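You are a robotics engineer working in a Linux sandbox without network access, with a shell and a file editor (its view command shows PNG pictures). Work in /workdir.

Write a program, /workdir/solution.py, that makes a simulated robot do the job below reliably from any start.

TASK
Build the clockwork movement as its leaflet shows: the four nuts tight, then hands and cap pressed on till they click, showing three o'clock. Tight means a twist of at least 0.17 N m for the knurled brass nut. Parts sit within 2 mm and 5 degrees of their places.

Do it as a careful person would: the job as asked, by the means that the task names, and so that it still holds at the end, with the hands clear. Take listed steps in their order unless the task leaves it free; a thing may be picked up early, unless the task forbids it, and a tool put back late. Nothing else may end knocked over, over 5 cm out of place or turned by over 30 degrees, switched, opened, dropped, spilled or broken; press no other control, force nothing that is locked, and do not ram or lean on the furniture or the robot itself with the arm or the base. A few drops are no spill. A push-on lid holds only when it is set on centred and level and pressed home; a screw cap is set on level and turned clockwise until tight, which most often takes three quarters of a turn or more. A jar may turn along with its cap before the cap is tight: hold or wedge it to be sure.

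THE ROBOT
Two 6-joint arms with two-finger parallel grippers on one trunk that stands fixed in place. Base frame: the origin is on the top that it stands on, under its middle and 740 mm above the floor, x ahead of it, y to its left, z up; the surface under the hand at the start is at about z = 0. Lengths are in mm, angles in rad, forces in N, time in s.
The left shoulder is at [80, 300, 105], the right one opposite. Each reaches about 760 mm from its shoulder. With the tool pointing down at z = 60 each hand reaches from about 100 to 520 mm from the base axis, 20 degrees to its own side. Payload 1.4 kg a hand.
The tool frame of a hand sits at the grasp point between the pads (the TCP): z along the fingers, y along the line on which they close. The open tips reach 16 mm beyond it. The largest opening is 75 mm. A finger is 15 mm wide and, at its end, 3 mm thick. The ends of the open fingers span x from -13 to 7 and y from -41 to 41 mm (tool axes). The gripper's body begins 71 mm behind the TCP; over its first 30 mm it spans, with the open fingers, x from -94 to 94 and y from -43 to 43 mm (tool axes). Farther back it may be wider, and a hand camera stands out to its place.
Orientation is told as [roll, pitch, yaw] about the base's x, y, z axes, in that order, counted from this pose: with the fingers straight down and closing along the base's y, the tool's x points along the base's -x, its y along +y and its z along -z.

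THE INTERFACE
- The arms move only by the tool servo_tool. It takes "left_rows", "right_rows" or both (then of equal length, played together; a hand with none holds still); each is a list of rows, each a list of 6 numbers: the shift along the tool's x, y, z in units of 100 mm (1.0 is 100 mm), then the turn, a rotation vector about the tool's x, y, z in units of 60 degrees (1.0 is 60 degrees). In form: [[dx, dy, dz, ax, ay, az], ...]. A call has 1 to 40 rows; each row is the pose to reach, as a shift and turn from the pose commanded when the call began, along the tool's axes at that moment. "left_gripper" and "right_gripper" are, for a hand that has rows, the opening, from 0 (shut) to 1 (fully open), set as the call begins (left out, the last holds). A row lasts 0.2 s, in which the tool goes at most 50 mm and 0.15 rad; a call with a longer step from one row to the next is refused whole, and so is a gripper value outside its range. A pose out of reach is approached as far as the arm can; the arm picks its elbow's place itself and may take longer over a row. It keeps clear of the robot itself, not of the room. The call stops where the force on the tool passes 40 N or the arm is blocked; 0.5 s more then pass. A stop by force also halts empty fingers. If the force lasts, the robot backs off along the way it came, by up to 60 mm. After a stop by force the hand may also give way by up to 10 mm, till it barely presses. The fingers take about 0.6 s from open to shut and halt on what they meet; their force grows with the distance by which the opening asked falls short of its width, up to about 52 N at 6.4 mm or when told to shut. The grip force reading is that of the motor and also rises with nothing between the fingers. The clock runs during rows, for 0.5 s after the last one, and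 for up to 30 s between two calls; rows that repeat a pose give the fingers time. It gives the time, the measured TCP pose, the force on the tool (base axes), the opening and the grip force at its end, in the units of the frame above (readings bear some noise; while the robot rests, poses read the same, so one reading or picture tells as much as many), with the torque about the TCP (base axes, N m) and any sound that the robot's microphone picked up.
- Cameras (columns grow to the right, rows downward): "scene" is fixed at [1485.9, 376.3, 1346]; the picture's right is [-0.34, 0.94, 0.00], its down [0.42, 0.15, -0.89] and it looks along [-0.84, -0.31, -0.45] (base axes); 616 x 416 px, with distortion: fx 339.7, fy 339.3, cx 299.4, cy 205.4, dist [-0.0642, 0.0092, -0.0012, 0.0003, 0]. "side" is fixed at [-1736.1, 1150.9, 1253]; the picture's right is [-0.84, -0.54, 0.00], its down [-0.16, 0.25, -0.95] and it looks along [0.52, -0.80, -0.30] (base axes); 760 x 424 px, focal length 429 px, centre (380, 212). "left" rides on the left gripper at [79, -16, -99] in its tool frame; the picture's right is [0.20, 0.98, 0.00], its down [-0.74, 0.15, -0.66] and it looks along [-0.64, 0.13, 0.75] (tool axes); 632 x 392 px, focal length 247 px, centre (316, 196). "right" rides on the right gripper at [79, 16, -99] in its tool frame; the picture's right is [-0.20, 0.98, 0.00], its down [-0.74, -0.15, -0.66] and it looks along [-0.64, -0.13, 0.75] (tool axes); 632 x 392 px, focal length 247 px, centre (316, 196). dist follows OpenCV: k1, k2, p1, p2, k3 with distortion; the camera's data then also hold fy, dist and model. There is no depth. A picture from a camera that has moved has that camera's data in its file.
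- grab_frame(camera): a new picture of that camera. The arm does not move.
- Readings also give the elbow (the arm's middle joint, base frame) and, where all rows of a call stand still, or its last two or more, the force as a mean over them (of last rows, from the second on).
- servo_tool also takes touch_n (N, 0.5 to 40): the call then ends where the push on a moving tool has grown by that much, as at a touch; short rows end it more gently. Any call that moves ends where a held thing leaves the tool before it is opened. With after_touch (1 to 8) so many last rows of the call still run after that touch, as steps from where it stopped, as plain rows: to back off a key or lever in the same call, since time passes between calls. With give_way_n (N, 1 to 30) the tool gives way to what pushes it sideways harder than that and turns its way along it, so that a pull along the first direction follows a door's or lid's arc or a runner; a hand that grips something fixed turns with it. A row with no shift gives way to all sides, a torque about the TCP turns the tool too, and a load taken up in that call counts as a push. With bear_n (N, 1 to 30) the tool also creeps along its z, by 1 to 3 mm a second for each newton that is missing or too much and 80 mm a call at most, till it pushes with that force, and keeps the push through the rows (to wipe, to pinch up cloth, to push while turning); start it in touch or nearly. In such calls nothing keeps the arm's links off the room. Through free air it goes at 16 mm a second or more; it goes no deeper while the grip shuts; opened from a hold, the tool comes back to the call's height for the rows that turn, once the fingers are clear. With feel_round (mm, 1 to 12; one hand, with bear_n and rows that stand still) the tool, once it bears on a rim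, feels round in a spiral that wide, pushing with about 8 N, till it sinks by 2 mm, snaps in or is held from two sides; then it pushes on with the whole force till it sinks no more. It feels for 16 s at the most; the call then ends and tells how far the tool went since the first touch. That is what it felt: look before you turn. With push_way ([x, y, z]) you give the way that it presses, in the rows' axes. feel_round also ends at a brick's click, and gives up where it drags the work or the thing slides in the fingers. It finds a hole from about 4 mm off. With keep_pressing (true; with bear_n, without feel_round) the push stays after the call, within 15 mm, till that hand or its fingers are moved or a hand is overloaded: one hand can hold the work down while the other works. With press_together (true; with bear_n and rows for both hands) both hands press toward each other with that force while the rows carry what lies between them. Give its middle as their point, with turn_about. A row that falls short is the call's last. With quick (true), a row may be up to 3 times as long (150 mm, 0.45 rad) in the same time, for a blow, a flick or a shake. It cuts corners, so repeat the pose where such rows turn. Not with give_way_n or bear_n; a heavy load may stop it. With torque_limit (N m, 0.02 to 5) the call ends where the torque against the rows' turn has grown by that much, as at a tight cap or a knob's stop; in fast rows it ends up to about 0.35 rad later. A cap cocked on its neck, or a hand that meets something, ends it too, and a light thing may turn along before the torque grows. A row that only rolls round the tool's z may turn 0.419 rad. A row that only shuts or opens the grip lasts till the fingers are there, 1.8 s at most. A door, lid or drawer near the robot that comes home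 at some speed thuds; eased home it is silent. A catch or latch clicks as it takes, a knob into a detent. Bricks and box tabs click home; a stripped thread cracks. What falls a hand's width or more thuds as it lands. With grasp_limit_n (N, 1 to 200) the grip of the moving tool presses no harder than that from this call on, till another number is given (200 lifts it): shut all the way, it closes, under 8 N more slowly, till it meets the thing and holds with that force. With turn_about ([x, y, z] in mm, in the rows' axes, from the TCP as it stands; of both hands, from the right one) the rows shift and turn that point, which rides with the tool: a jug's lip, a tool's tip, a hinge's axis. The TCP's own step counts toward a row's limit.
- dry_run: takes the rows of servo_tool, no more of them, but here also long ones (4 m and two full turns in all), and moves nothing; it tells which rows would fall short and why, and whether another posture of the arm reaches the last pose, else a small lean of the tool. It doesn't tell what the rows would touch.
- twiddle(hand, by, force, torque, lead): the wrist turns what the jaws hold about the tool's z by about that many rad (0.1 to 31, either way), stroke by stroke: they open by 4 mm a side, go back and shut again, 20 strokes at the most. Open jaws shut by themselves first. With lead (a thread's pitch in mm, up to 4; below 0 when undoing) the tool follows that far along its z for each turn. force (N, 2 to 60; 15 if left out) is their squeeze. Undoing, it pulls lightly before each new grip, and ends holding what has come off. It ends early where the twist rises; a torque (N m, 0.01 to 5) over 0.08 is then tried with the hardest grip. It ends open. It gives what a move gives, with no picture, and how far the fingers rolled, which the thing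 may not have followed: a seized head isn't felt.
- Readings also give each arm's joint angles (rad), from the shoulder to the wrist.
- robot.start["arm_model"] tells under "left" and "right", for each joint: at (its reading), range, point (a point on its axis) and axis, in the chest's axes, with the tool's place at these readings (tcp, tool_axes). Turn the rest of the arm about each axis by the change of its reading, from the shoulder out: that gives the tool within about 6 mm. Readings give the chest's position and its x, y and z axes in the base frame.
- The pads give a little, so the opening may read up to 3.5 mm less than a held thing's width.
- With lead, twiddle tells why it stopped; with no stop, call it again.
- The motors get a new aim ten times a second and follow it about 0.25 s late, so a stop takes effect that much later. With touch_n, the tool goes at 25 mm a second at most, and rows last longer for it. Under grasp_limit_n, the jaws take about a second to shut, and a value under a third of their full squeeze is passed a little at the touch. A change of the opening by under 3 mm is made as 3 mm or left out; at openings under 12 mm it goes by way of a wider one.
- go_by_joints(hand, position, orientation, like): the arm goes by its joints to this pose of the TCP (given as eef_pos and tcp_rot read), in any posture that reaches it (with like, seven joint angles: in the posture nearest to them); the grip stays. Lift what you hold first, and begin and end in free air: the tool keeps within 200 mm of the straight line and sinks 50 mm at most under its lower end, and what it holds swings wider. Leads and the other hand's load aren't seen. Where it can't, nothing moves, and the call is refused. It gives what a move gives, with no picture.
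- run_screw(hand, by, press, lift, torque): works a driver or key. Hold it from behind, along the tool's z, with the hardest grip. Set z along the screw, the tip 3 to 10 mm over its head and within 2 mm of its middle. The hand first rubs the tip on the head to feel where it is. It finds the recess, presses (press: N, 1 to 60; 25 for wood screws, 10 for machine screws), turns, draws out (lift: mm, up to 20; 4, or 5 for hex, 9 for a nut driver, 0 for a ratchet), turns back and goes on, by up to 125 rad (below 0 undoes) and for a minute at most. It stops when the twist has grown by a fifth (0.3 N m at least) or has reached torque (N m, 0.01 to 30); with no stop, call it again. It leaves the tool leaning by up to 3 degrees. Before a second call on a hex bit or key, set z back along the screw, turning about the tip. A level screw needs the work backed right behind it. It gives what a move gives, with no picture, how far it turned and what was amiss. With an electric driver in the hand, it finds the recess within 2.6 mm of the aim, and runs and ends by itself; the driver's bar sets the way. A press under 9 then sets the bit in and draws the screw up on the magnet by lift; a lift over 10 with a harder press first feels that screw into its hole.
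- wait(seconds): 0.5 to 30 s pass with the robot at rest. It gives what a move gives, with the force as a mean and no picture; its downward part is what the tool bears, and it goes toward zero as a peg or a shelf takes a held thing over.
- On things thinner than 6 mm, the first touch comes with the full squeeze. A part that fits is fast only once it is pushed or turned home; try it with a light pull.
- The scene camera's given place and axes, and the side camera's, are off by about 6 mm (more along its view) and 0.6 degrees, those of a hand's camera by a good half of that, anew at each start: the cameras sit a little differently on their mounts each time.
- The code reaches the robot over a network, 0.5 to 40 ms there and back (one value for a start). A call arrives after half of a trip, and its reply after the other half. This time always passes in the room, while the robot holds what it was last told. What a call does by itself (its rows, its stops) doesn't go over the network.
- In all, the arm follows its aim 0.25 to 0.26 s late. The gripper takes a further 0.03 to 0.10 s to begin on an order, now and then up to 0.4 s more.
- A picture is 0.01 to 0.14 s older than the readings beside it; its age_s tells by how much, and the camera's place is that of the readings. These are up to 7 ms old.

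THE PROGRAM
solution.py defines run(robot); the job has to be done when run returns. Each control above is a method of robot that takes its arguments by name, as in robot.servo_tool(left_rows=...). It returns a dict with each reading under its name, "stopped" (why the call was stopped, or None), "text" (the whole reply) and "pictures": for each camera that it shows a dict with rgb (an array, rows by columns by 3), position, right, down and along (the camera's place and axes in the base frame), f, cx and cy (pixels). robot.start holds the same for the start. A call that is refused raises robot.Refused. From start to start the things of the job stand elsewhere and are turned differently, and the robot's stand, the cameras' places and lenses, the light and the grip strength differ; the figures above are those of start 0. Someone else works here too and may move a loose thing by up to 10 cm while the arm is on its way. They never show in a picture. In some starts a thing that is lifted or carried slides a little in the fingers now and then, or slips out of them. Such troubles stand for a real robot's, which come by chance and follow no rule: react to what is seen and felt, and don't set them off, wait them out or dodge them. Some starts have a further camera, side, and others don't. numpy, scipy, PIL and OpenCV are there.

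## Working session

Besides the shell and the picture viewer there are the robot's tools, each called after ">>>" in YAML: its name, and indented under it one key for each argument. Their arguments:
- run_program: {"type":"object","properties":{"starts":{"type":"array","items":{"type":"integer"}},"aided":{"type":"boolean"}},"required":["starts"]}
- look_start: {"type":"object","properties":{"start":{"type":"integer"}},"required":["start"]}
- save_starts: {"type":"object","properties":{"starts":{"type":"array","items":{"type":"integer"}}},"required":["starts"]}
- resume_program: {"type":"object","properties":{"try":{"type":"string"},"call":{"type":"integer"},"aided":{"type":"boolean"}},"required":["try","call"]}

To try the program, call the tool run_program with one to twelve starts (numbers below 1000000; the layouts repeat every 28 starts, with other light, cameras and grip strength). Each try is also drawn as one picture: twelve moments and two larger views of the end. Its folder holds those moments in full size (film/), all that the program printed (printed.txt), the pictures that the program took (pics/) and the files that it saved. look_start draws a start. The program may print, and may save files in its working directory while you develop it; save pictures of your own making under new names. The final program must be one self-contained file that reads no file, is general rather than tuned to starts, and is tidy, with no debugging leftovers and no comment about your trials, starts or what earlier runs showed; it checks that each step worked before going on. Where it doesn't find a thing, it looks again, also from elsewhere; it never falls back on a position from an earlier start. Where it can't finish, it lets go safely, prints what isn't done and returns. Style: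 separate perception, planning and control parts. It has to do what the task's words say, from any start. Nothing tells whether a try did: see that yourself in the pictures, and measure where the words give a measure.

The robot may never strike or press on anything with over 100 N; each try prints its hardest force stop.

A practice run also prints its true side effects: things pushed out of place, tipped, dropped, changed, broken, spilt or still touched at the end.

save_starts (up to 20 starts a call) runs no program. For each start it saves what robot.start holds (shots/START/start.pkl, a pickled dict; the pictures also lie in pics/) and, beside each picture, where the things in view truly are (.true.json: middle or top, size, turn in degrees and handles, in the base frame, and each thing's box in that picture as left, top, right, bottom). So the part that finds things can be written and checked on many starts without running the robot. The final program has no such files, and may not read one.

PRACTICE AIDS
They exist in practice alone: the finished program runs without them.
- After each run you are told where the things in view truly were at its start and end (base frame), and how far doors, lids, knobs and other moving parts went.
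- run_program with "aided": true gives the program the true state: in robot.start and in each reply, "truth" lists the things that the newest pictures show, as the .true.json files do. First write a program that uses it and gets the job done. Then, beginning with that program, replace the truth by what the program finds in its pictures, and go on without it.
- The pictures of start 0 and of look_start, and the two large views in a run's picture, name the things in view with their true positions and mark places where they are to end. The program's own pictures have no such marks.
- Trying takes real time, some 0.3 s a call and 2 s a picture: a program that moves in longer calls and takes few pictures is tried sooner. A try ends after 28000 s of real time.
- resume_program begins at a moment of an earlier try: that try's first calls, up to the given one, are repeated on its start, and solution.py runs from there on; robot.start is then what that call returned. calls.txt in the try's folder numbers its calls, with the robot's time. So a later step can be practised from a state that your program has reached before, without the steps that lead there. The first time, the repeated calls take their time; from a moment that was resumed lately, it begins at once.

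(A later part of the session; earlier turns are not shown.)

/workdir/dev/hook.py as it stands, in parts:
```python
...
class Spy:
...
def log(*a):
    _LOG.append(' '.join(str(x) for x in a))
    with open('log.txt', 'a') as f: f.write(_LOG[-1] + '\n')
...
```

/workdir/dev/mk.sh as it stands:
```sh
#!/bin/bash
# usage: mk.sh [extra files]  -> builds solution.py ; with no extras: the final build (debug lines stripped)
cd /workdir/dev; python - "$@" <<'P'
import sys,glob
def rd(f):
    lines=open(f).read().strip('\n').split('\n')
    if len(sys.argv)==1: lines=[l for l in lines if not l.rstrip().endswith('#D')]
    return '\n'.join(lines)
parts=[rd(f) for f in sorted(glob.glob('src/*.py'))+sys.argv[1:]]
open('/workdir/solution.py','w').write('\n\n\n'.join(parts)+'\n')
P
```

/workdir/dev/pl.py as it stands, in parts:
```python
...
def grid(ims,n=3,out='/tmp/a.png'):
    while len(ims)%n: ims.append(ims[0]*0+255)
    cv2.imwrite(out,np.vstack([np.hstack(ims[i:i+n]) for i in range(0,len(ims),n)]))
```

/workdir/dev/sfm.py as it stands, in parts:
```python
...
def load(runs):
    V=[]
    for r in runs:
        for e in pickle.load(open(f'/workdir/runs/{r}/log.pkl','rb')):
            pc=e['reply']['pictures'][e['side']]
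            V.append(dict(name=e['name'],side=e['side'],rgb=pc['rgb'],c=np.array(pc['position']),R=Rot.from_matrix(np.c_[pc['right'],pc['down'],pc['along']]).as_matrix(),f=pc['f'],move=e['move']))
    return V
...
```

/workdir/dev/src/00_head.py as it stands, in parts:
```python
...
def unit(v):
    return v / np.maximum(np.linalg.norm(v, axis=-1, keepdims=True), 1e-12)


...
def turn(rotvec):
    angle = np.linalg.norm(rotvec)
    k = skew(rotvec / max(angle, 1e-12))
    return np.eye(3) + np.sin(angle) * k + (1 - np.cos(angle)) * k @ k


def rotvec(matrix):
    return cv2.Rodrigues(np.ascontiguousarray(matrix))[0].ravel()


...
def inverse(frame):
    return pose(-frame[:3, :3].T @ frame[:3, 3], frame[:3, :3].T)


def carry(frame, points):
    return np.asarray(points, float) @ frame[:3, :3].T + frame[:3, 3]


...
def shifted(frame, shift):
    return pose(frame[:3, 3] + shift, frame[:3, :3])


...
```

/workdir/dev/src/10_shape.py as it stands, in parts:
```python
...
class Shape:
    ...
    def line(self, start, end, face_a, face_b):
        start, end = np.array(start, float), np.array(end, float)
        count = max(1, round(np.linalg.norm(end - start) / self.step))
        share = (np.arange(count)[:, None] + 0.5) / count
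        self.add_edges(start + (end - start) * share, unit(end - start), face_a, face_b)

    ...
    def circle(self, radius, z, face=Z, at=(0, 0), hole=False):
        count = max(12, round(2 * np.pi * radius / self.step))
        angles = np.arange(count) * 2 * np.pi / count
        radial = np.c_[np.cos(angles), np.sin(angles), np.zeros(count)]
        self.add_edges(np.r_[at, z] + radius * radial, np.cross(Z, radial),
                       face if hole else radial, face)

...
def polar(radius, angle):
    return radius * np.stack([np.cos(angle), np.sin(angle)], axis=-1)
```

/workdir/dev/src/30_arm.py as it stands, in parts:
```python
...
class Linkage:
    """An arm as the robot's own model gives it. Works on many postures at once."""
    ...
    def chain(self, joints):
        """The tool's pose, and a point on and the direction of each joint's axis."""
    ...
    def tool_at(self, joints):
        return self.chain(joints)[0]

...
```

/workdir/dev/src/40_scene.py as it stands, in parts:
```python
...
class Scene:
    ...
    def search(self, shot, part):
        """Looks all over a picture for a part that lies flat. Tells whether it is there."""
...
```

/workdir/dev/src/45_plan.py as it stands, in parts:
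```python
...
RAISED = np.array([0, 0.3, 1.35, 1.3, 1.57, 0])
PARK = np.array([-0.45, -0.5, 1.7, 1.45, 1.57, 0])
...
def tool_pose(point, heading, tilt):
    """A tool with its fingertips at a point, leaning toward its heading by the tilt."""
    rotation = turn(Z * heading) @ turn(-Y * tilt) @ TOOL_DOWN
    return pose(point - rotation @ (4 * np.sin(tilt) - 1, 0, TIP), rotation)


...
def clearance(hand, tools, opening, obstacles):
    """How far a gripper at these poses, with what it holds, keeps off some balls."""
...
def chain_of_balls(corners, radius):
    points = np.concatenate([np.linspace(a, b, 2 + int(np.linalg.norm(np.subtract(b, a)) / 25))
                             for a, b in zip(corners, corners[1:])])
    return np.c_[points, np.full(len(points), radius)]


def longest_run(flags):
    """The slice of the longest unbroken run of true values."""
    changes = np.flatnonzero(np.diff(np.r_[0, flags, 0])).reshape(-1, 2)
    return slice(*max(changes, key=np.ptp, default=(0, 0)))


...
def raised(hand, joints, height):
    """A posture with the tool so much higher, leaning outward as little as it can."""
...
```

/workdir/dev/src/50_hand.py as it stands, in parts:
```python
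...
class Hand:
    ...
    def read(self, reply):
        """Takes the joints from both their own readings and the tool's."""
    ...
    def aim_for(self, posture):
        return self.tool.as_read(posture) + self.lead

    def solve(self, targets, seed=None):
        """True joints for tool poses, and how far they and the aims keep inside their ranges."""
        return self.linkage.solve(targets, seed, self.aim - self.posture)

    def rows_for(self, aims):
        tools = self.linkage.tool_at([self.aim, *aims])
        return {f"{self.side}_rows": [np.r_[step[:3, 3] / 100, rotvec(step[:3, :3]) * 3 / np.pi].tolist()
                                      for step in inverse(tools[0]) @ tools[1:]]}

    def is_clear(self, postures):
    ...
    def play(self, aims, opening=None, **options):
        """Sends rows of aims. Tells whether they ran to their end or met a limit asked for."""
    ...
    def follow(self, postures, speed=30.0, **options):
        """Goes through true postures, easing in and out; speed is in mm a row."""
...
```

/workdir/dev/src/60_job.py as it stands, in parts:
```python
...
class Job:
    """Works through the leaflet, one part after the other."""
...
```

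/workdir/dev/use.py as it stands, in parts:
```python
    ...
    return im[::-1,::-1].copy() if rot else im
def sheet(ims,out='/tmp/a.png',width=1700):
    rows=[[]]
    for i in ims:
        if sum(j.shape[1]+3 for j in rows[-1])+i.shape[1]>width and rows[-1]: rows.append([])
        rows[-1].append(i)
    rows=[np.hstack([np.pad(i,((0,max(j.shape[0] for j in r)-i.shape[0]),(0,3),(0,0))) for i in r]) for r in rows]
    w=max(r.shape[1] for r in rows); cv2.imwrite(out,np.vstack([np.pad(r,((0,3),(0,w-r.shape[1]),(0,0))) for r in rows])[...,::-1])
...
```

```bash
cd /workdir/dev; python - <<'P'
def sub(f, a, b, n=1):
    s=open(f).read(); assert s.count(a)>=1, (f,a); open(f,'w').write(s.replace(a,b,n))
sub('src/50_hand.py', '''        tools = self.linkage.tool_at([self.aim, *aims])
        return {f"{self.side}_rows": [np.r_[step[:3, 3] / 100, rotvec(step[:3, :3]) * 3 / np.pi].tolist()
                                      for step in inverse(tools[0]) @ tools[1:]]}
''', '''        """The robot's rows; their rotation vectors grow on past half a turn."""
        tools, rows, last = self.linkage.tool_at([self.aim, *aims]), [], np.zeros(3)
        for step in inverse(tools[0]) @ tools[1:]:
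            vector = rotvec(step[:3, :3])
            last = min(vector, vector - 2 * np.pi * unit(vector),
                       key=lambda way: np.linalg.norm(way - last))
            rows.append(np.r_[step[:3, 3] / 100, last * 3 / np.pi].tolist())
        return {f"{self.side}_rows": rows}
''')
P
cat > x5.py <<'P'
def run(robot):
    import re
    job = Job(Spy(robot)); rng = np.random.default_rng(int(abs(robot.start['left_eef_pos'][0]) * 10)); out = []
    try:
        for hand in job.hands: hand.follow([RAISED]); hand.follow([PARK], opening=38)
        while len(out) < 260:
            hand = job.hands[int(rng.random() < 0.5)]; other = job.hands[hand is job.hands[0]]
            centre = [hand.linkage.base, other.linkage.base, np.zeros(2)][rng.integers(3)]
            a = rng.uniform(-1.7, 1.7); way = np.r_[polar(1, a), 0]
            z = rng.choice([3, 3, 25, rng.uniform(30, 130)])
            heading, tilt = rng.uniform(-np.pi, np.pi), rng.uniform(-0.25, 0.6)
            tools = np.array([tool_pose(np.r_[centre, z] + way * r, heading, tilt) for r in np.linspace(260, 60, 26)])
            q, m = hand.solve(tools)
            run_ = longest_run(m > 0.03)
            if run_.start > 3 or run_.stop < 14: continue
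            q = q[run_]; tools = tools[run_]
            mid = np.array([q[0][0], 0.0, 1.5, 1.2, 1.57, q[0][5]]); up = raised(hand, q[0], 80)
            pre = np.r_[np.linspace(hand.posture, [PARK[0], *mid[1:]], 4)[1:], np.linspace([PARK[0], *mid[1:]], mid, 5)[1:], np.linspace(mid, up, 4)[1:], np.linspace(up, q[0], 3)[1:-1]]
            try: r = job.robot.dry_run(**hand.rows_for([hand.aim_for(p) for p in [*pre, *q]]))
            except robot.Refused as e: log('refused', e); continue
            out.append((hand.side, len(pre), q, np.array([hand.aim_for(p) for p in q]), r['text'], other.tool.joints.copy()))
        pickle.dump((out, {k: v for k, v in robot.start.items() if k not in ('pictures', 'truth')}), open('probe.pkl', 'wb'))
        hand = job.hands[0]
        hand.follow([RAISED]); hand.follow([RAISED + [0, 0, 0, 0, 0, -1.9]])
        r = hand.play([hand.aim_for(RAISED + [0, 0, 0, 0, 0, 1.9])]); log('long turn', r, hand.tool.joints, hand.reply['text'][:200])
    except Exception: log(traceback.format_exc())
P
./mk.sh hook.py x5.py
```

```text
(no output)
```

>>> run_program:
  starts: [207,209]
  aided: true

```text
start 207: the program ran to its end; ended at 30 s after 267 calls; force stops 0; side effects: none; picture: runs/029_start207/film.png
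truly, at the start (base frame, mm): clock back plate middle [324.0, 102.0, 59.0], turned -83.0 degrees; great wheel middle [236.0, 306.0, 37.0], turned -89.0 degrees; minute wheel middle [332.0, 355.0, 37.0], turned -89.0 degrees; small wheel middle [334.0, 261.0, 37.0], turned -89.0 degrees; escape wheel middle [418.0, 355.0, 37.0], turned -89.0 degrees; blue steel anchor middle [420.0, 265.0, 37.0], turned -89.0 degrees; clock front plate middle [349.0, -272.0, 21.0], turned -96.0 degrees; clock dial middle [382.0, -78.0, 6.0], turned -89.0 degrees; plate rest middle [349.0, -272.0, 7.0], turned -96.0 degrees; peg board middle [321.0, 308.0, 15.0], turned -89.0 degrees; wick pin middle [411.0, 487.0, 66.0], turned -90.0 degrees; wick pin block middle [410.0, 510.0, 20.0], turned 0.0 degrees; wick pin middle [412.0, 535.0, 66.0], turned -90.0 degrees; wooden wick bridge middle [260.0, 490.0, 9.0], turned -4.0 degrees; clockwork leaflet middle [574.0, 95.0, 133.0], turned -90.0 degrees; candle mould foot middle [265.0, 635.0, 13.0], turned -90.0 degrees
truly, at the end (base frame, mm): clock back plate middle [324.0, 102.0, 59.0], turned -83.0 degrees; great wheel middle [236.0, 306.0, 37.0], turned -89.0 degrees; minute wheel middle [332.0, 355.0, 37.0], turned -89.0 degrees; small wheel middle [334.0, 261.0, 37.0], turned -89.0 degrees; escape wheel middle [418.0, 355.0, 37.0], turned -89.0 degrees; blue steel anchor middle [420.0, 265.0, 37.0], turned -89.0 degrees; clock front plate middle [349.0, -272.0, 21.0], turned -96.0 degrees; clock dial middle [382.0, -78.0, 6.0], turned -89.0 degrees; wick pin middle [411.0, 487.0, 66.0], turned -90.0 degrees; wick pin middle [412.0, 535.0, 66.0], turned -90.0 degrees; peg board middle [321.0, 308.0, 15.0], turned -89.0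 degrees; wick pin block middle [410.0, 510.0, 20.0], turned 0.0 degrees; clockwork leaflet middle [574.0, 95.0, 133.0], turned -90.0 degrees; wooden wick bridge middle [260.0, 490.0, 9.0], turned -4.0 degrees; plate rest middle [349.0, -272.0, 7.0], turned -96.0 degrees; candle mould leaflet middle [574.0, 655.0, 133.0], turned -90.0 degrees

start 209: the program ran to its end; ended at 32 s after 267 calls; force stops 0; side effects: none; picture: runs/029_start209/film.png
truly, at the start (base frame, mm): clock back plate middle [295.0, 90.0, 59.0], turned -90.0 degrees; great wheel middle [229.0, 290.0, 37.0], turned -82.0 degrees; minute wheel middle [318.0, 351.0, 37.0], turned -82.0 degrees; small wheel middle [332.0, 258.0, 37.0], turned -82.0 degrees; escape wheel middle [404.0, 361.0, 37.0], turned -82.0 degrees; blue steel anchor middle [416.0, 272.0, 37.0], turned -82.0 degrees; clock front plate middle [372.0, -250.0, 21.0], turned -85.0 degrees; clock dial middle [390.0, -79.0, 6.0], turned -79.0 degrees; plate rest middle [372.0, -250.0, 7.0], turned -85.0 degrees; peg board middle [313.0, 302.0, 15.0], turned -82.0 degrees; wick pin middle [411.0, 487.0, 66.0], turned -90.0 degrees; wick pin block middle [410.0, 510.0, 20.0], turned 0.0 degrees; wick pin middle [412.0, 535.0, 66.0], turned -90.0 degrees; wooden wick bridge middle [260.0, 490.0, 9.0], turned -4.0 degrees; clockwork leaflet middle [574.0, 95.0, 133.0], turned -90.0 degrees; candle mould foot middle [265.0, 635.0, 13.0], turned -90.0 degrees
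truly, at the end (base frame, mm): clock back plate middle [295.0, 90.0, 59.0], turned -90.0 degrees; great wheel middle [229.0, 290.0, 37.0], turned -82.0 degrees; minute wheel middle [318.0, 351.0, 37.0], turned -82.0 degrees; small wheel middle [332.0, 258.0, 37.0], turned -82.0 degrees; escape wheel middle [404.0, 361.0, 37.0], turned -82.0 degrees; blue steel anchor middle [416.0, 272.0, 37.0], turned -82.0 degrees; clock front plate middle [372.0, -250.0, 21.0], turned -85.0 degrees; clock dial middle [390.0, -79.0, 6.0], turned -79.0 degrees; wick pin middle [411.0, 487.0, 66.0], turned -90.0 degrees; wick pin middle [412.0, 535.0, 66.0], turned -90.0 degrees; peg board middle [313.0, 302.0, 15.0], turned -82.0 degrees; wick pin block middle [410.0, 510.0, 20.0], turned 0.0 degrees; clockwork leaflet middle [574.0, 95.0, 133.0], turned -90.0 degrees; wooden wick bridge middle [260.0, 490.0, 9.0], turned -4.0 degrees; plate rest middle [372.0, -250.0, 7.0], turned -85.0 degrees; candle mould leaflet middle [574.0, 655.0, 133.0], turned -90.0 degrees
```

```bash
cd /workdir/dev; cat ../runs/029_start207/log.txt | cut -c1-300 | tail -3; cat > t14.py <<'P'
exec(open('use.py').read())
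import re, collections
D=[]
for n in (207,209):
    out,start=pickle.load(open('/workdir/runs/029_start%d/probe.pkl'%n,'rb'))
    L={s:Linkage(start,s) for s in ('left','right')}
    cnt=collections.Counter()
    for side,npre,q,aims,text,oj in out:
        m=re.search(r'fall short: row ([\d, ]+) \(row (\d+): ([^;]*);',text)
        if not m: cnt['ok']+=1; D.append((side,'ok',aims,len(aims),oj)); continue
        rows=[int(x) for x in m.group(1).split(',')]; why=m.group(3)
        if rows[0]<=npre+1: cnt['pre '+why]+=1; continue
        cnt[why]+=1; D.append((side,why,aims,rows[0]-npre-1,oj))
    print(cnt)
pickle.dump((D,L),open('/tmp/probe.pkl','wb')) if 0 else None
class H: pass
def gaps(side,joints,oj):
    h=H(); h.side=side; h.held=None
    tool,pts,_=L[side].chain(joints); other='left' if side=='right' else 'right'
    def base(s):
        x,y=L[s].base; return np.concatenate([chain_of_balls([(x, y, 0), (x, y, 65)], 38), [(x, y, 105, 57)], chain_of_balls([(x + 28, y - 92, 0), (x + 28, y + 92, 0)], 9)])
    mast=np.concatenate([chain_of_balls([(0, 0, 0), (0, 0, 25)], 55),chain_of_balls([(0, 0, 50), (-30, 0, 400)], 32)])
    t2,j2,_=L[other].chain(oj)
    arm=np.concatenate([chain_of_balls([*j2[1:], t2[:3, 3]], 45),chain_of_balls(carry(t2, [(-70, 0, -95), (70, 0, -95)]), 45)])
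    up=np.array([0,0,500.])
    return [clearance(h,[shifted(tool,up)],38,o+np.r_[up,0])[0] for o in (base(side),base(other),mast,arm)]
if __name__=='__main__':
  R=collections.defaultdict(list)
  for side,why,aims,k,oj in D:
    if why=='ok' or 'joint' in why: continue
    g=np.array(gaps(side,aims[k],oj)); g0=np.array(gaps(side,aims[k-1],oj))
    R[why[-22:],['own','otherbase','mast','arm'][g.argmin()]].append(int((g.min()+g0.min())/2))
  for k,v in R.items(): print(k,len(v),np.percentile(v,[0,10,25,50,75,90,100]))
  print('ok min',np.percentile([min(gaps(s,a[-1],oj)) for s,w,a,k,oj in D if w=='ok'],[0,10,25,50]))
P
python t14.py
```

```text
    raise Mishap(f"the robot refused: {refusal}") from refusal
<run_path>.Mishap: the robot refused: row 1 steps farther than a row can; nothing moved

Counter({"the arm would meet the robot's body": 185, "pre the arm would meet the robot's body": 46, 'ok': 16, 'the arm would meet the other arm': 5, 'pre the arm would meet the other arm': 4, 'pre joint 4 at its end (1 is at the shoulder)': 4})
Counter({"the arm would meet the robot's body": 182, "pre the arm would meet the robot's body": 34, 'ok': 28, 'the arm would meet the other arm': 8, 'pre the arm would meet the other arm': 5, 'pre joint 4 at its end (1 is at the shoulder)': 3})
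(" meet the robot's body", 'mast') 94 [-40.  -24.7 -18.  -12.   -7.   -1.3   3. ]
(" meet the robot's body", 'own') 252 [-31. -18. -12.  -3.   5.  16.  41.]
(" meet the robot's body", 'otherbase') 17 [-3.  -1.8  0.   3.  14.  18.4 39. ]
('uld meet the other arm', 'arm') 8 [-22.   -21.3  -17.25 -12.    -3.5   -2.    -2.  ]
(" meet the robot's body", 'arm') 4 [ 2.    2.9   4.25  9.5  15.75 18.9  21.  ]
('uld meet the other arm', 'otherbase') 5 [-12.  -11.2 -10.   -3.   13.   18.4  22. ]
ok min [-29.457 -22.037 -13.025   0.85 ]
```

```bash
cd /workdir/dev; cat > t15.py <<'P'
__name__='x'
exec(open('t14.py').read())
from scipy.optimize import least_squares
# samples: tool pose, mirrored to the left arm; label 0 boundary, 1 free
S=[]
for side,why,aims,k,oj in D:
    if 'joint' in why: continue
    T,P,_=L[side].chain(aims)
    M=np.diag([1,1 if side=='left' else -1,1,1.0])
    T=M@T@M; P=P@M[:3,:3]
    for i in range(max(0,k-6),k,2): S.append((T[i],P[i],1,why))
    if why!='ok':
        Tm,Pm,_=L[side].chain((aims[k]+aims[k-1])/2); S.append((M@Tm@M,Pm@M[:3,:3],0,why))
T=np.array([s[0] for s in S]); P=np.array([s[1] for s in S]); lab=np.array([s[2] for s in S])
pickle.dump((T,P,lab,[s[3] for s in S]),open('/tmp/S.pkl','wb'))
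b=lab==0
tip=T[:,:3,3]
own=b&(np.linalg.norm(tip[:,:2]-[80,300],axis=1)<190)&(tip[:,1]>170)
print(own.sum(), L['left'].points)
# where is the base axis in the tool frame at the boundary (at the heights of shoulder / foot)?
import matplotlib; matplotlib.use('Agg'); import matplotlib.pyplot as plt
f,ax=plt.subplots(1,3,figsize=(18,6))
for a,(sel,c,t) in zip(ax,[(own,(80,300),'own'),(b&(np.abs(tip[:,1])<170)&(np.linalg.norm(tip[:,:2],axis=1)<170),(0,0),'mast'),(b&(tip[:,1]<-170),(80,-300),'other')]):
    q=np.array([carry(inverse(t_),(*c,105)) for t_ in T[sel]]); s=a.scatter(q[:,0],q[:,1],c=q[:,2],cmap='jet'); plt.colorbar(s); a.set_aspect(1); a.set_title(t); a.grid()
plt.tight_layout(); plt.savefig('/tmp/a.png',dpi=80)
P
python t15.py 2>&1 | tail -8
```

```text
 [446.1 297.4 358. ]
 [483.8 297.2 283.1]
 [443.5 297.2 248.7]]
Traceback (most recent call last):
  File "/workdir/dev/t15.py", line 21, in <module>
    import matplotlib; matplotlib.use('Agg'); import matplotlib.pyplot as plt
    ^^^^^^^^^^^^^^^^^
ModuleNotFoundError: No module named 'matplotlib'
```

```bash
cd /workdir/dev; python - <<'P'
s=open('t15.py').read(); s=s[:s.index('import matplotlib')]
s+='''
ims=[]
for sel,c,t in [(own,(80,300),'own'),(b&(np.abs(tip[:,1])<170)&(np.linalg.norm(tip[:,:2],axis=1)<170),(0,0),'mast'),(b&(tip[:,1]<-170),(80,-300),'other')]:
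    q=np.array([carry(inverse(t_),(*c,105)) for t_ in T[sel]]); im=np.full((480,480,3),255,np.uint8)
    for g in range(-200,201,50): cv2.line(im,(240+g,0),(240+g,480),(220,220,220)); cv2.line(im,(0,240+g),(480,240+g),(220,220,220))
    for x,y,z in q: cv2.circle(im,(int(240+x),int(240-y)),3,cv2.applyColorMap(np.uint8([[np.clip((z+150)/200*255,0,255)]]),cv2.COLORMAP_JET)[0,0].tolist(),-1)
    cv2.circle(im,(240,240),4,(0,0,0)); ims.append(im)
cv2.imwrite('/tmp/a.png',np.hstack(ims)); print(L['left'].tool.round(2))
'''
open('t15.py','w').write(s)
P
python t15.py 2>&1 | tail -11
```

```text
Counter({"the arm would meet the robot's body": 182, "pre the arm would meet the robot's body": 34, 'ok': 28, 'the arm would meet the other arm': 8, 'pre the arm would meet the other arm': 5, 'pre joint 4 at its end (1 is at the shoulder)': 3})
222 [[ 59.9 300.1  64.2]
 [ 79.9 299.9 105.1]
 [194.3 299.1 343.1]
 [446.1 297.4 358. ]
 [483.8 297.2 283.1]
 [443.5 297.2 248.7]]
[[ -1.    -0.    -0.02 396.5 ]
 [ -0.     1.    -0.01 296.2 ]
 [  0.02  -0.01  -1.   118.8 ]
 [  0.     0.     0.     1.  ]]
```

View /tmp/a.png

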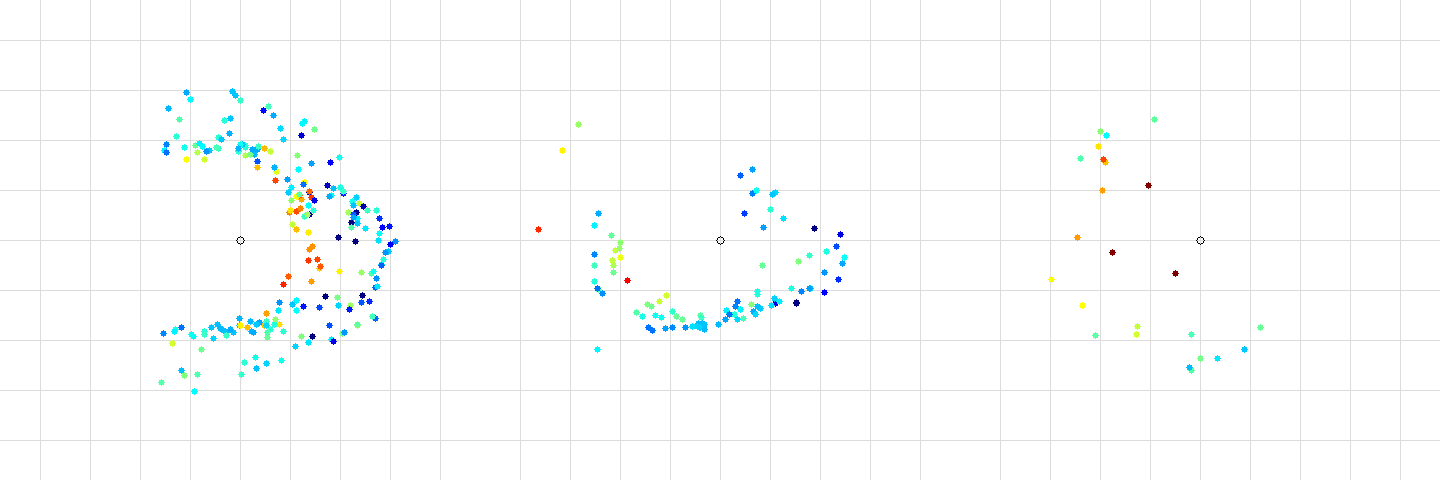

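```bash
cd /workdir/dev; cat > t16.py <<'P'
exec(open('use.py').read())
from scipy.optimize import least_squares
T,P,lab,why=pickle.load(open('/tmp/S.pkl','rb'))
keep=np.array(['other arm' not in w for w in why]); T,P,lab=T[keep],P[keep],lab[keep]
Ti=np.array([inverse(t) for t in T])
def boxd(p,lo,hi):
    d=np.maximum(lo-p,p-hi); return np.linalg.norm(np.maximum(d,0),axis=-1)+np.minimum(d.max(-1),0)
def line(a,b,r,n): return np.c_[np.linspace(a,b,n),np.full(n,r)]
names='colx colr colz shx shz shr barx barl barz barr mx mr mtopx fr fz fx  b0 b1 by bz  c1 cy0 cy1 cz0 cz1  f0 f1 fy fz1'.split()
x0=np.array([60,38,65, 60,105,57, 88,92,0,9, 0,32,-30,55,25,0, -94,20,46,-71, 98,-40,4,-124,-82, -30,8,26,15.])
def model(x,parts=False):
    p=dict(zip(names,x)); g=[]
    O=[]
    for y in (300,-300):
        O+=[line((p['colx'],y,0),(p['colx'],y,p['colz']),p['colr'],4),[(p['shx'],y,p['shz'],p['shr'])],line((p['barx'],y-p['barl'],p['barz']),(p['barx'],y+p['barl'],p['barz']),p['barr'],13)]
    O+=[line((p['mx'],0,50),(p['mtopx'],0,400),p['mr'],18),line((p['fx'],0,0),(p['fx'],0,p['fz']),p['fr'],2)]
    O=np.concatenate(O); q=np.einsum('nij,kj->nki',Ti[:,:3,:3],O[:,:3])+Ti[:,None,:3,3]
    B=[((p['b0'],-p['by'],-200),(p['b1'],p['by'],p['bz'])),((20,p['cy0'],p['cz0']),(p['c1'],p['cy1'],p['cz1'])),((-64,-45,-71),(14,45,-52)),((p['f0'],-p['fy'],-55),(p['f1'],p['fy'],p['fz1']))]
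    g=np.array([boxd(q,np.array(lo),np.array(hi))-O[:,3] for lo,hi in B])
    if parts: return g
    return g.min((0,2))
def res(x):
    g=model(x); return np.r_[np.where(lab==0,g,np.minimum(g,0)),0.04*(x-x0)]
g=model(x0); print('before',np.percentile(g[lab==0],[0,5,25,50,75,95,100]))
r=least_squares(res,x0,loss='soft_l1',f_scale=3,diff_step=None,x_scale=10,max_nfev=40)
g=model(r.x); print('after',np.percentile(g[lab==0],[0,5,25,50,75,95,100])); print(dict(zip(names,r.x.round().tolist())))
G=model(r.x,True); import collections
for i in np.flatnonzero((lab==0)&(np.abs(g)>8))[:25]: print(int(g[i]),T[i,:3,3].round(),np.unravel_index(G[:,i].argmin(),G[:,i].shape)[0],G[:,i].min(0).argmin(), T[i,:3,0].round(1), T[i,:3,2].round(1))
P
time python t16.py
```

```text
before [-51.188 -21.884  -6.575   1.101   7.828  25.844  47.886]
after [-9.597 -5.428 -2.339 -0.061  2.374  6.566 25.931]
{'colx': 60.0, 'colr': 38.0, 'colz': 65.0, 'shx': 59.0, 'shz': 108.0, 'shr': 60.0, 'barx': 62.0, 'barl': 73.0, 'barz': 36.0, 'barr': 37.0, 'mx': 22.0, 'mr': 21.0, 'mtopx': -160.0, 'fr': 54.0, 'fz': 20.0, 'fx': -4.0, 'b0': -93.0, 'b1': -18.0, 'by': 49.0, 'bz': -51.0, 'c1': 101.0, 'cy0': -26.0, 'cy1': -13.0, 'cz0': -129.0, 'cz1': -96.0, 'f0': -44.0, 'f1': 11.0, 'fy': 36.0, 'fz1': -15.0}
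17 [155. 258.  93.] 1 4 [-0.7  0.7 -0. ] [ 0. -0. -1.]
9 [150. -43.  21.] 1 37 [-0.9  0.2 -0.3] [ 0.3 -0.1 -0.9]
9 [ 62. 438.  42.] 1 4 [-0.5 -0.9  0.2] [-0.1 -0.1 -1. ]
8 [ 77. 141.  19.] 2 5 [ 0.8  0.4 -0.4] [-0.4 -0.2 -0.9]
11 [191. 187.  19.] 1 5 [-0.9  0.1 -0.5] [ 0.5 -0.  -0.9]
10 [ 92. 434.  42.] 1 4 [-0.8 -0.6  0.1] [-0.1 -0.1 -1. ]
20 [104. 376. 117.] 3 4 [-0.5 -0.9  0. ] [-0. -0. -1.]
8 [74. 96. 20.] 0 37 [ 0.3  0.9 -0.1] [-0.  -0.1 -1. ]
20 [133. 347. 124.] 3 4 [-0.9 -0.4 -0.1] [ 0.  0. -1.]
10 [  84. -179.   70.] 0 22 [ 0.6  0.6 -0.5] [-0.3 -0.3 -0.9]
9 [166. 247.  19.] 1 4 [-1.  -0.  -0.2] [ 0.2  0.  -1. ]
-9 [ 81. 170.  96.] 1 4 [-0.3  0.8 -0.5] [ 0.2 -0.4 -0.9]
13 [ 69. 163.  60.] 3 5 [-0.9  0.4  0.1] [-0.1  0.  -1. ]
25 [121. 371. 129.] 3 4 [-0.7 -0.6 -0.2] [ 0.2  0.1 -1. ]
real	0m46.116s
user	0m40.883s
sys	0m7.719s
```

```bash
cd /workdir/runs; f(){ sed -e 's/|[!]*[a-z]* [0-9.]*\/[0-9]*\/[0-9]*//g' | cut -c1-170; }; echo 208; grep -B5 -A7 "^MISHAP" 028_start208/log.txt | f; echo 213;  grep -B5 -A9 "^MISHAP" 028_start213/log.txt | f; echo 210; grep -B7 -A12 "^MISHAP 394" 028_start210/log.txt | f
```

```text
208
    stroke 237 True 2.52 tip [-0.9 -2.6  3.6] [-4.7  1.1  0.3] [-0.02  0.06  0.06] 23.8
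    stroke 239 True 2.52 tip [-0.2 -1.4  3.7] [-1.1  0.3 -0.9] [-0.04  0.22  0.04] 23.1
    stroke 241 True 2.52 tip [ 0.1 -1.3  3.6] [-2.1 -0.7  0.6] [0.03 0.08 0.04] 23.4
    stroke 243 True 2.52 tip [-0.4 -1.6  2.2] [-5.7  2.5 -0.4] [-0.16 -0.31  0.11] 23.4
      ! call 245 stopped in row 8 (left hand): the held thing left the tool; the commanded pose is now the measured one []
MISHAP 245 nut stopped in row 8 (left hand): the held thing left the tool; the commanded pose is now the measured one
CKPT m245 call 245
  tighten left stroke 2.52 tilt 0.24
    travel 249 spare 1.9 [  2.1   2.0   0.6 |  0.2  -0.2   0.1]
    look 250 left bacpla 0.56/131/3
      true: brassnu [460, 110, 89, 0, 0]
    settle 252 [-0.8 -0.9  0.9] [-0.3 -0.2 -0.2]
    stroke 255 False 0.10 tip [-1.4 -1.9  3.5] [-1.5  2.1 -1.1] [-0.03 -0.04 -0.07] 23.1
213
    at grip [ -0.3   0.9   1.9 | -0.2  -0.4   0.4]
    width 23.8 [  0.3   0.3   0.8 | -0.4  -0.4   0.2]
    look 308 left held [ -0.2   0.2  -0.8 |  0.7   0.8   0.7]
      true: brassnu [97, -61, 20, 0, 1]
      ! call 310 stopped in row 6 (left hand): the held thing left the tool; the commanded pose is now the measured one []
MISHAP 310 nut stopped in row 6 (left hand): the held thing left the tool; the commanded pose is now the measured one
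CKPT m310 call 310
    look 317 right dia 0.76/180/5
      true: brassnu [98, -66, 7, 0, 0]
    look 320 right nut 0.87/98/4|+nut 0.74
nut left  room 7.6 tilt 0.00 score 15.4 [ 86. -66.  -0.]
    travel 324 spare 1.7 [ -0.9   1.9   0.3 |  0.2  -0.4   0.6]
    look 325 left houhan 0.76/111/14
    settle 328 [-1.5 -0.4  1.1] [-0.4 -0.6  0.2]
    at grip [ -0.5  -0.9   1.7 | -0.1  -0.2  -0.2]
210
    look 384 right minhan 0.55/132/26
    settle 387 [ 1.  -0.8  0.2] [-0.4  0.   0.8]
    at grip [  0.3   0.5   1.4 |  0.3  -0.0   0.3]
    width 23.6 [  0.6   0.3  -0.5 |  0.4  -0.1   0.4]
    look 392 right held [  0.6  -0.3  -0.5 |  0.5  -0.6   0.7]
      true: brassnu [116, -237, 25, 0, 0]
      ! call 394 stopped in row 17 (right hand): the held thing left the tool; the commanded pose is now the measured one [('heard', 'thud')]
MISHAP 394 nut stopped in row 17 (right hand): the held thing left the tool; the commanded pose is now the measured one
CKPT m394 call 394
    look 399 right houhan 0.81/117/7
      true: brassnu [202, -19, 7, 0, 0]
    look 402 right 
    look 405 right 
    look 408 right bacpla 0.63/375/5|+nut 0.85
nut left  room 8.9 tilt 0.00 score 17.2 [205. -14.  -0.]
    travel 412 spare 2.0 [  1.0  -0.2   0.7 | -0.6   0.0   0.4]
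    look 413 left bacpla 0.63/157/8
    settle 415 [-0.1 -0.8 -0.2]
    at grip [  0.1  -1.7   1.2 |  0.1  -0.1  -0.1]
    width 23.5 [ -0.5  -0.2  -1.5 |  0.2   0.2   0.0]
```

```bash
cd /workdir/runs; for n in 205 206 207 208 209 210 211 212 213 214; do echo $n $(grep -E "missing" 028_start$n/log.txt) $(grep -oE "look [0-9]+ [a-z]+|\+cap [0-9.]+" 028_start$n/log.txt | grep -B1 "+cap" | tr '\n' ' ') $(grep -E "^cap " 028_start$n/log.txt | sed 's/.*\[/[/'); done; echo; awk '/^minute hand/{p=1} /^cap/{p=0} p' 028_start206/log.txt | sed -e 's/|[!]*\(nut\|dia\|anc\|[a-z]*whe\) [0-9.]*\/[0-9]*\/[0-9]*//g' | cut -c1-170
```

```text
205 missing [] look 15 right +cap 0.54 [183. -57. 0.]
206 missing [] look 19 right +cap 0.74 [ 243. -132. 0.]
207 missing [] look 19 right +cap 0.55
208 missing [] look 19 right +cap 0.60 [156. -20. 1.]
209 missing [] look 19 right +cap 0.51 [96. 41. 0.]
210 missing [] look 15 right +cap 0.56 [185. -70. 0.]
211 missing [] look 21 right +cap 0.60 -- look 707 left +cap 0.86 [ 493. -215. -0.] [129. 57. -0.]
212 missing [] look 19 right +cap 0.47 [137. 50. 0.]
213 missing [] look 19 right +cap 0.80 [256. -77. -0.]
214 missing ['cap'] look 42 right +cap 0.58 -- look 786 right +cap 0.55 [508. -31. 0.] [144. 45. -0.]

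minute hand left  room 3.3 tilt 0.08 score 10.2 [224. -17.   0.]
    travel 569 spare 1.3 [  0.3  -0.1   2.7 | -0.8   0.2   0.1]
    look 570 left bacpla 0.70/170/5|fropla 0.60/131/2|minhan 0.89/129/3|houhan 0.57/87/4|cap 0.88/69/1
    settle 574 [1.1 1.5 0. ] [-0.2 -1.1 -0.3] [ 0.1 -0.1 -0.5]
    at grip [  0.0   0.7   1.6 | -0.2  -0.0   0.3]
    width 12.1 [ -0.4   0.9  -1.2 |  0.0   0.0  -0.0]
    look 579 left held [ -0.6   0.0  -2.0 |  0.1   0.7   0.5]|bacpla 0.70/179/2|fropla 0.63/166/2|minhan 0.86/36/3|houhan 0.59/73/3|cap 0.89/68/1
      true: minutha [261, -19, 20, -99, 1]
    travel 581 spare 2.0 [ -1.4  -0.9   0.0 | -0.5   0.4  -0.1]
    look 582 left held [ -0.2   0.0  -2.4 |  0.1   0.8   0.0]|bacpla 0.81/69/6|fropla 0.70/230/5|minhan 0.80/36/1|houhan 0.71/103/6
      true: minutha [317, 100, 136, -88, 1]
    settle 585 [0.  0.7 0.1] [ 1.1 -0.  -0.2] [0.1 0.1 1.2]
    gate 586 t 1271 [  0.1   0.4   8.4 |  0.3   0.2  -0.1] F [ 0.  -1.  -0.6] w 12.0
    lowered 588 t 1274 [  0.2   0.6   2.2 |  0.1   0.0  -0.1] F [ 0.4 -0.6  6.7] w 12.0
    look 591 left bacpla 0.67/59/4|fropla 0.62/223/4|minhan 0.76/112/1|houhan 0.63/78/6
      true: minutha [319, 104, 106, -85, 5]
    seated 592 t 1279 [  0.2   0.2   1.5 | -0.4   4.4   2.3] F [ 0.1  0.  -0.7] w 12.0
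    settle 593 [ 0.8  0.6 -0.8]
    lowered 594 t 1283 [  1.1   0.9   0.9 | -0.3  -0.6  -0.1] F [-1.2 -0.1  2.9] w 12.0
    look 597 left bacpla 0.76/63/3|fropla 0.61/225/1|minhan 0.78/108/2|houhan 0.69/76/3
      true: minutha [319, 101, 106, -92, 4]
    seated 598 t 1287 [  0.7   0.2   1.4 |  0.5   4.2  -4.2] F [-0.2 -0.2  0.8] w 12.1
    settle 604 [-0.2  0.5  4.2] [-0.1  0.5  3.8] [-0.   0.6  3.5] [-0.3  0.4  3.3] [-0.2  0.4  3.2] [-0.3  0.   3.1]
      ! call 605 None [('heard', 'snap')]
    lowered 605 t 1299 [ -0.2   0.6   5.2 | -0.3  -0.3   0.0] F [-1.4 -0.7 12.5] w 11.9
    look 607 left held [ -2.4   0.7  -1.9 |  2.7  10.0   0.5]|bacpla 0.61/49/4|fropla 0.62/212/1|minhan 0.50/27/14|houhan 0.76/85/3
      true: minutha [319, 104, 106, -84, 0]
    stirred 609 t 1308 [  1.6   0.4   6.1 | -1.7  -1.3   0.1] F [-2.   0.2  8.6] w 11.9
    lowered 610 t 1310 [  1.4   0.5   5.9 | -1.7  -1.3   0.1] F [-1.9  0.3 13.7] w 11.9
    look 612 left held [ -2.6   1.2  -2.3 |  2.5  10.0   0.1]|bacpla 0.55/66/6|fropla 0.62/215/3|minhan 0.48/24/3|houhan 0.71/86/4
    stirred 614 t 1318 [  2.9   1.2   6.0 | -1.1  -1.3  -0.6] F [-1.5 -0.4  9.2] w 11.9
    lowered 615 t 1320 [  2.7   0.7   5.9 | -1.1  -1.3  -0.5] F [-1.1  0.4 13.3] w 11.9
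    look 617 left held [ -2.5   1.6  -2.4 |  2.4   9.9  -0.1]|bacpla 0.61/90/11|fropla 0.61/207/2|minhan 0.45/23/1|houhan 0.74/84/5
    stirred 619 t 1329 [  4.6   1.0   4.6 | -1.0  -1.0  -0.7] F [-1.   1.   9.2] w 12.0
    lowered 620 t 1330 [  4.6   1.1   4.4 | -1.3  -1.3  -0.7] F [-1.2  0.9 10.9] w 12.0
    look 623 left bacpla 0.60/93/16|fropla 0.59/226/3|!!minhan 0.36/118/5|houhan 0.67/86/4|NEAR minhan True 0.61
    seated 624 t 1336 [ -2.6   0.4   2.5 | -1.4   0.3   3.6] F [-0.6  0.2 -0.2] w 11.9
    look 627 left bacpla 0.67/46/0|fropla 0.64/217/1|minhan 0.71/93/2|houhan 0.77/94/2
    released 627 t 1339 [ -1.3   0.2   1.6 | -1.2   0.2   3.8] F [-0.7  1.  -0.4] w 24.9
    travel 629 spare 2.0 [  0.6  -1.5 -15.5 |  0.7   1.6  -0.3]
    look 630 left bacpla 0.63/60/3|fropla 0.64/220/1|minhan 0.71/97/1|houhan 0.75/94/2
    settle 632 [ 0.6 -0.3  0.1]
    at grip [  0.5  -0.0   0.6 |  0.2   0.0   0.2]
    width 12.0 [  0.4   0.0  -1.7 |  0.0  -0.1   0.2]
    push 635 4 [  0.2   0.1   0.4 | -0.1   0.1   0.2] [ 0.1 -0.6 -3.3] 12.0
    push 636 8 [  0.5   0.1   0.6 | -0.2   0.0   0.3] [-1.6  0.9 -6.1] 12.0
    push 637 12 [  0.5  -0.2   1.3 | -0.3  -0.1   0.3] [-0.5 -0.3 -9.7] 12.0
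      ! call 638 None [('heard', 'pop')]
    push 638 16 [  0.6  -0.5  13.3 | -1.2  -1.0   0.3] [-0.9  0.8 -1. ] 12.0
    travel 643 spare 2.0 [ -0.1   0.4  -1.7 | -0.1  -0.0   0.3]
    look 644 left held [  1.4  -0.3  -3.5 | -0.2   2.2   0.0]|bacpla 0.73/75/2|fropla 0.69/213/1|minhan 0.85/31/2|houhan 0.74/107/3
      true: minutha [320, 103, 133, -88, 2]
    settle 648 [ 0.4 -0.9 -0.7] [-0.1  0.5  1.2] [-0.7 -0.1  0.1] [0.6 0.1 0.8]
    gate 649 t 1366 [  0.2   0.5  18.9 | -0.9  -0.7   0.1] F [-1.  -1.1  6.5] w 11.9
    look 651 left held [  1.4  -0.1  -3.4 | -0.4   2.2   0.8]|bacpla 0.62/87/4|fropla 0.63/215/1|minhan 0.89/31/2|houhan 0.81/107/3
      true: minutha [321, 102, 126, -89, 3]
    settle 656 [-0.7 -0.4 -0.2] [0.2 0.3 1.3] [ 0.3  0.8 -0.3] [ 0.6  0.8 -1.3] [0.1 0.2 1.1]
    gate 657 t 1379 [  0.3   0.9  18.7 | -0.3  -0.6  -0.0] F [0.2 0.3 9.6] w 11.9
    look 659 left held [  1.2  -0.1  -3.3 | -0.7   2.2   1.5]|bacpla 0.61/78/4|fropla 0.67/214/2|minhan 0.87/32/1|houhan 0.80/107/2
    settle 662 [-0.8 -0.4  0. ] [0.6 0.  1.3] [ 0.3  0.4 -0.3]
    gate 663 t 1388 [ -1.5   1.4   8.3 |  0.0   0.5   0.1] F [-1.7 -0.2  0.7] w 11.9
    lowered 665 t 1391 [ -1.5   1.1   3.2 | -0.3   0.3   0.1] F [-0.5  0.1  7.1] w 11.9
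    look 668 left bacpla 0.60/101/13|fropla 0.63/222/4|minhan 0.57/116/3|houhan 0.73/82/4
      true: minutha [319, 103, 106, -88, 4]
    seated 669 t 1396 [ -1.1   0.4   3.4 | -0.7   0.5   1.7] F [-0.1 -0.7  0.1] w 11.9
    settle 670 [-1.1  0.6  0.5]
    lowered 671 t 1400 [ -1.1   0.6   3.0 | -0.3   0.3  -0.0] F [-0.1  0.4  4.2] w 11.9
    look 674 left bacpla 0.59/84/1|fropla 0.66/219/1|minhan 0.62/116/2|houhan 0.73/79/2
    seated 675 t 1404 [ -0.6   0.3   3.1 | -0.4   0.2   1.0] F [ 0.2 -0.2  1. ] w 11.9
    push 676 4 [ -0.2   0.1  -1.0 | -0.2   0.1   0.1] [-1.1  0.5  3.8] 11.9
    push 677 8 [ -0.5   0.3  -1.4 | -0.4   0.0   0.1] [-0.1 -1.   9.5] 11.9
    push 678 12 [ -0.7   0.2  -2.1 | -0.3   0.2  -0.0] [-1.6  0.8 11.4] 11.9
    push 679 16 [ -1.0   0.1  -2.6 | -0.4   0.3   0.0] [-1.3  1.6 16.8] 11.9
    push 680 20 [ -1.1  -0.1  -3.1 | -0.3   0.5  -0.1] [-2.6  0.1 18.8] 11.9
    push 681 24 [ -1.3   0.1  -5.4 | -0.2   0.5  -0.2] [-1.4  0.9 22.9] 11.9
    push 682 28 [ -2.5   0.8  -8.2 |  0.1   1.0  -0.1] [-2.3  1.3 24.4] 11.9
    look 687 left bacpla 0.62/95/2|fropla 0.64/224/1|minhan 0.66/91/4|houhan 0.80/95/2
    released 687 t 1418 [  0.5  -0.1   2.6 | -2.1  -0.6  -0.7] F [ 0.2  0.  -1.2] w 25.9
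    travel 689 spare 2.0 [  1.3   0.8  -1.2 | -0.4  -0.5   0.4]
    look 690 left bacpla 0.69/108/3|fropla 0.69/248/2|minhan 0.66/101/7|houhan 0.73/94/3
    settle 691 [-0.1  0.4  0.8]
    push 693 4 [ -0.0   0.1  -0.3 |  0.1   0.0   0.0] [ 0.9 -0.4  4. ] 7.8
    push 694 8 [ -0.2   0.1  -1.0 |  0.2   0.4  -0.0] [-0.4  0.1  5.8] 7.8
    push 695 12 [ -0.1   0.3  -1.8 |  0.3   0.6  -0.1] [ 0.1 -0.8 11.1] 7.8
      ! call 696 None [('heard', 'snap')]
    push 696 16 [ -0.2  -0.2  -2.6 |  0.4   0.6  -0.3] [ 1.3 -0.3 14.3] 7.8
    look 700 left bacpla 0.68/108/3|fropla 0.68/250/2|minhan 0.85/111/4|houhan 0.79/93/3
      true: minutha [319, 101, 106, -91, 0]
    pressed 700 t 1435 [ -0.1   0.0   0.7 | -1.6  -0.2  -2.8] F [-1.1  1.5  0.8] w 7.8
CKPT s12 call 700
```

```bash
cd /workdir/dev; cat > t17.py <<'P'
import pickle,sys,glob,re
for d in sorted(glob.glob('/workdir/runs/%s*'%sys.argv[1])):
    try: calls={c[0]:c for c in pickle.load(open(d+'/calls.pkl','rb'))}
    except Exception: continue
    def tru(n,name):
        for k in range(n,n-2,-1):
            T=calls[k][3].get('truth')
            if T and calls[k][1]=='grab_frame':
                T=T['things'] if isinstance(T,dict) else T
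                a=[t for t in T if name in t['name']]; p=[t for t in T if 'back plate' in t['name']]
                if a and p: return '%+.0f/%.0f'%((a[0]['yaw']-p[0]['yaw']+180)%360-180,a[0]['tilt'])
        return '?'
    cur=None; out={}
    for l in open(d+'/log.txt'):
        m=re.match(r'(hour hand|minute hand|cap) (left|right) .*tilt ([-\d.]+)',l)
        if m: cur=m.group(1) if m.group(1)!='cap' else None; out.setdefault(cur,[]).append('%s%s'%(m.group(2)[0],m.group(3)))
        if not cur: continue
        m=re.match(r'\s+(gate|seated|released|pressed|stirred) (\d+) t \d+ \[\s*(\S+)\s+(\S+)\s+(\S+) \|\s*(\S+)\s+(\S+)\s+(\S+)\]',l)
        if m:
            n=int(m.group(2)); k=m.group(1)
            if k=='gate':
                n=max(j for j in calls if j<n and calls[j][1]=='grab_frame')
            out[cur].append('%s z%s y%s(%s)'%(k[:3],m.group(5),m.group(8),tru(n,cur)) if k!='stirred' else 'stir')
        if 'snap' in l or "'pop'" in l: out[cur].append('SNAP' if 'snap' in l else 'POP')
    for k,v in out.items():
        if k: print(d[-3:],k[:4],' '.join(v)[:330])
P
python t17.py 028
```

```text
205 hour l0.16 gat z18.7 y-0.0(-1/0) sea z0.5 y-0.8(-1/0) SNAP rel z-1.1 y-1.0(-1/0)
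205 minu l0.08 gat z9.0 y-0.0(-1/2) sea z1.5 y-1.9(-3/5) sea z1.8 y-0.2(-1/5) SNAP rel z1.3 y-1.3(-1/0)
206 hour l0.08 gat z17.3 y0.2(+0/0) sea z1.4 y-0.3(+0/0) SNAP rel z-0.2 y-1.0(-1/0)
206 minu l0.08 gat z8.4 y-0.1(+0/1) sea z1.5 y2.3(+3/5) sea z1.4 y-4.2(-4/4) SNAP stir stir stir sea z2.5 y3.6(+4/0) rel z1.6 y3.8(+4/0) POP gat z18.9 y0.1(+0/2) gat z18.7 y-0.0(-1/3) gat z8.3 y0.1(+0/3) sea z3.4 y1.7(+0/4) sea z3.1 y1.0(-2/4) rel z2.6 y-0.7(-2/5) SNAP pre z0.7 y-2.8(-3/0)
208 hour l0.32 gat z17.7 y0.0(+1/1) sea z2.2 y-0.7(-1/0) SNAP rel z0.7 y1.3(+2/0)
208 minu l0.24 gat z10.8 y-0.2(+0/1) sea z3.7 y2.6(+1/5) SNAP stir sea z1.2 y-1.5(-1/0) rel z2.0 y-1.6(-1/0)
209 hour l0.16 gat z17.1 y0.1(+0/0) sea z0.4 y-0.6(+0/0) SNAP rel z-1.2 y-0.5(+0/0)
209 minu l0.16 gat z9.6 y0.0(+0/0) sea z1.7 y3.1(+3/5) sea z1.3 y-0.6(+0/5) SNAP rel z0.6 y-0.9(-1/0)
210 hour l0.08 gat z18.3 y-0.1(+0/1) sea z1.6 y-0.1(+0/0) SNAP rel z0.1 y-0.0(+0/0)
210 minu l0.08 gat z6.3 y-0.1(+0/1) sea z2.2 y-2.5(-2/4) sea z1.6 y-0.6(+0/4) SNAP rel z1.0 y-1.6(-1/0)
211 hour l0.08 gat z17.7 y0.3(+0/0) sea z0.1 y0.1(+0/0) SNAP rel z-1.3 y-0.0(-1/0)
211 minu l0.08 gat z8.0 y0.1(+0/0) sea z1.6 y-0.0(+0/4) SNAP rel z0.0 y0.3(+0/0)
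212 hour l0.08 gat z18.1 y0.3(-1/0) sea z1.4 y-0.4(+0/0) SNAP rel z0.4 y-0.9(-1/0)
212 minu l0.08 gat z8.1 y-0.3(+0/1) sea z2.1 y-0.7(-1/4) SNAP rel z1.6 y-0.1(+0/0)
213 hour l0.08 gat z18.2 y0.1(+0/1) sea z1.4 y-0.4(+0/0) SNAP rel z-0.1 y-0.8(+0/0)
213 minu l0.08 gat z8.9 y0.2(+0/0) sea z2.0 y2.6(+3/4) sea z2.1 y-0.5(+0/4) SNAP rel z1.4 y-1.2(-1/0)
214 hour l0.00 gat z18.0 y0.1(+0/1) sea z-0.4 y-0.3(+0/0) SNAP rel z-1.4 y-0.6(-1/0)
214 minu l0.08 gat z9.6 y0.1(-1/0) sea z0.9 y-0.8(-1/5) SNAP rel z0.0 y-0.7(-1/0)
```

```bash
cd /workdir/runs; python - <<'P'
import cv2,numpy as np
a=[cv2.resize(cv2.imread(f),None,fx=0.62,fy=0.62,interpolation=cv2.INTER_AREA) for f in ('028_start211/o021.jpg','028_start214/o042.jpg')]
cv2.imwrite('/tmp/a.png',np.hstack(a))
P
```

```text
(no output)
```

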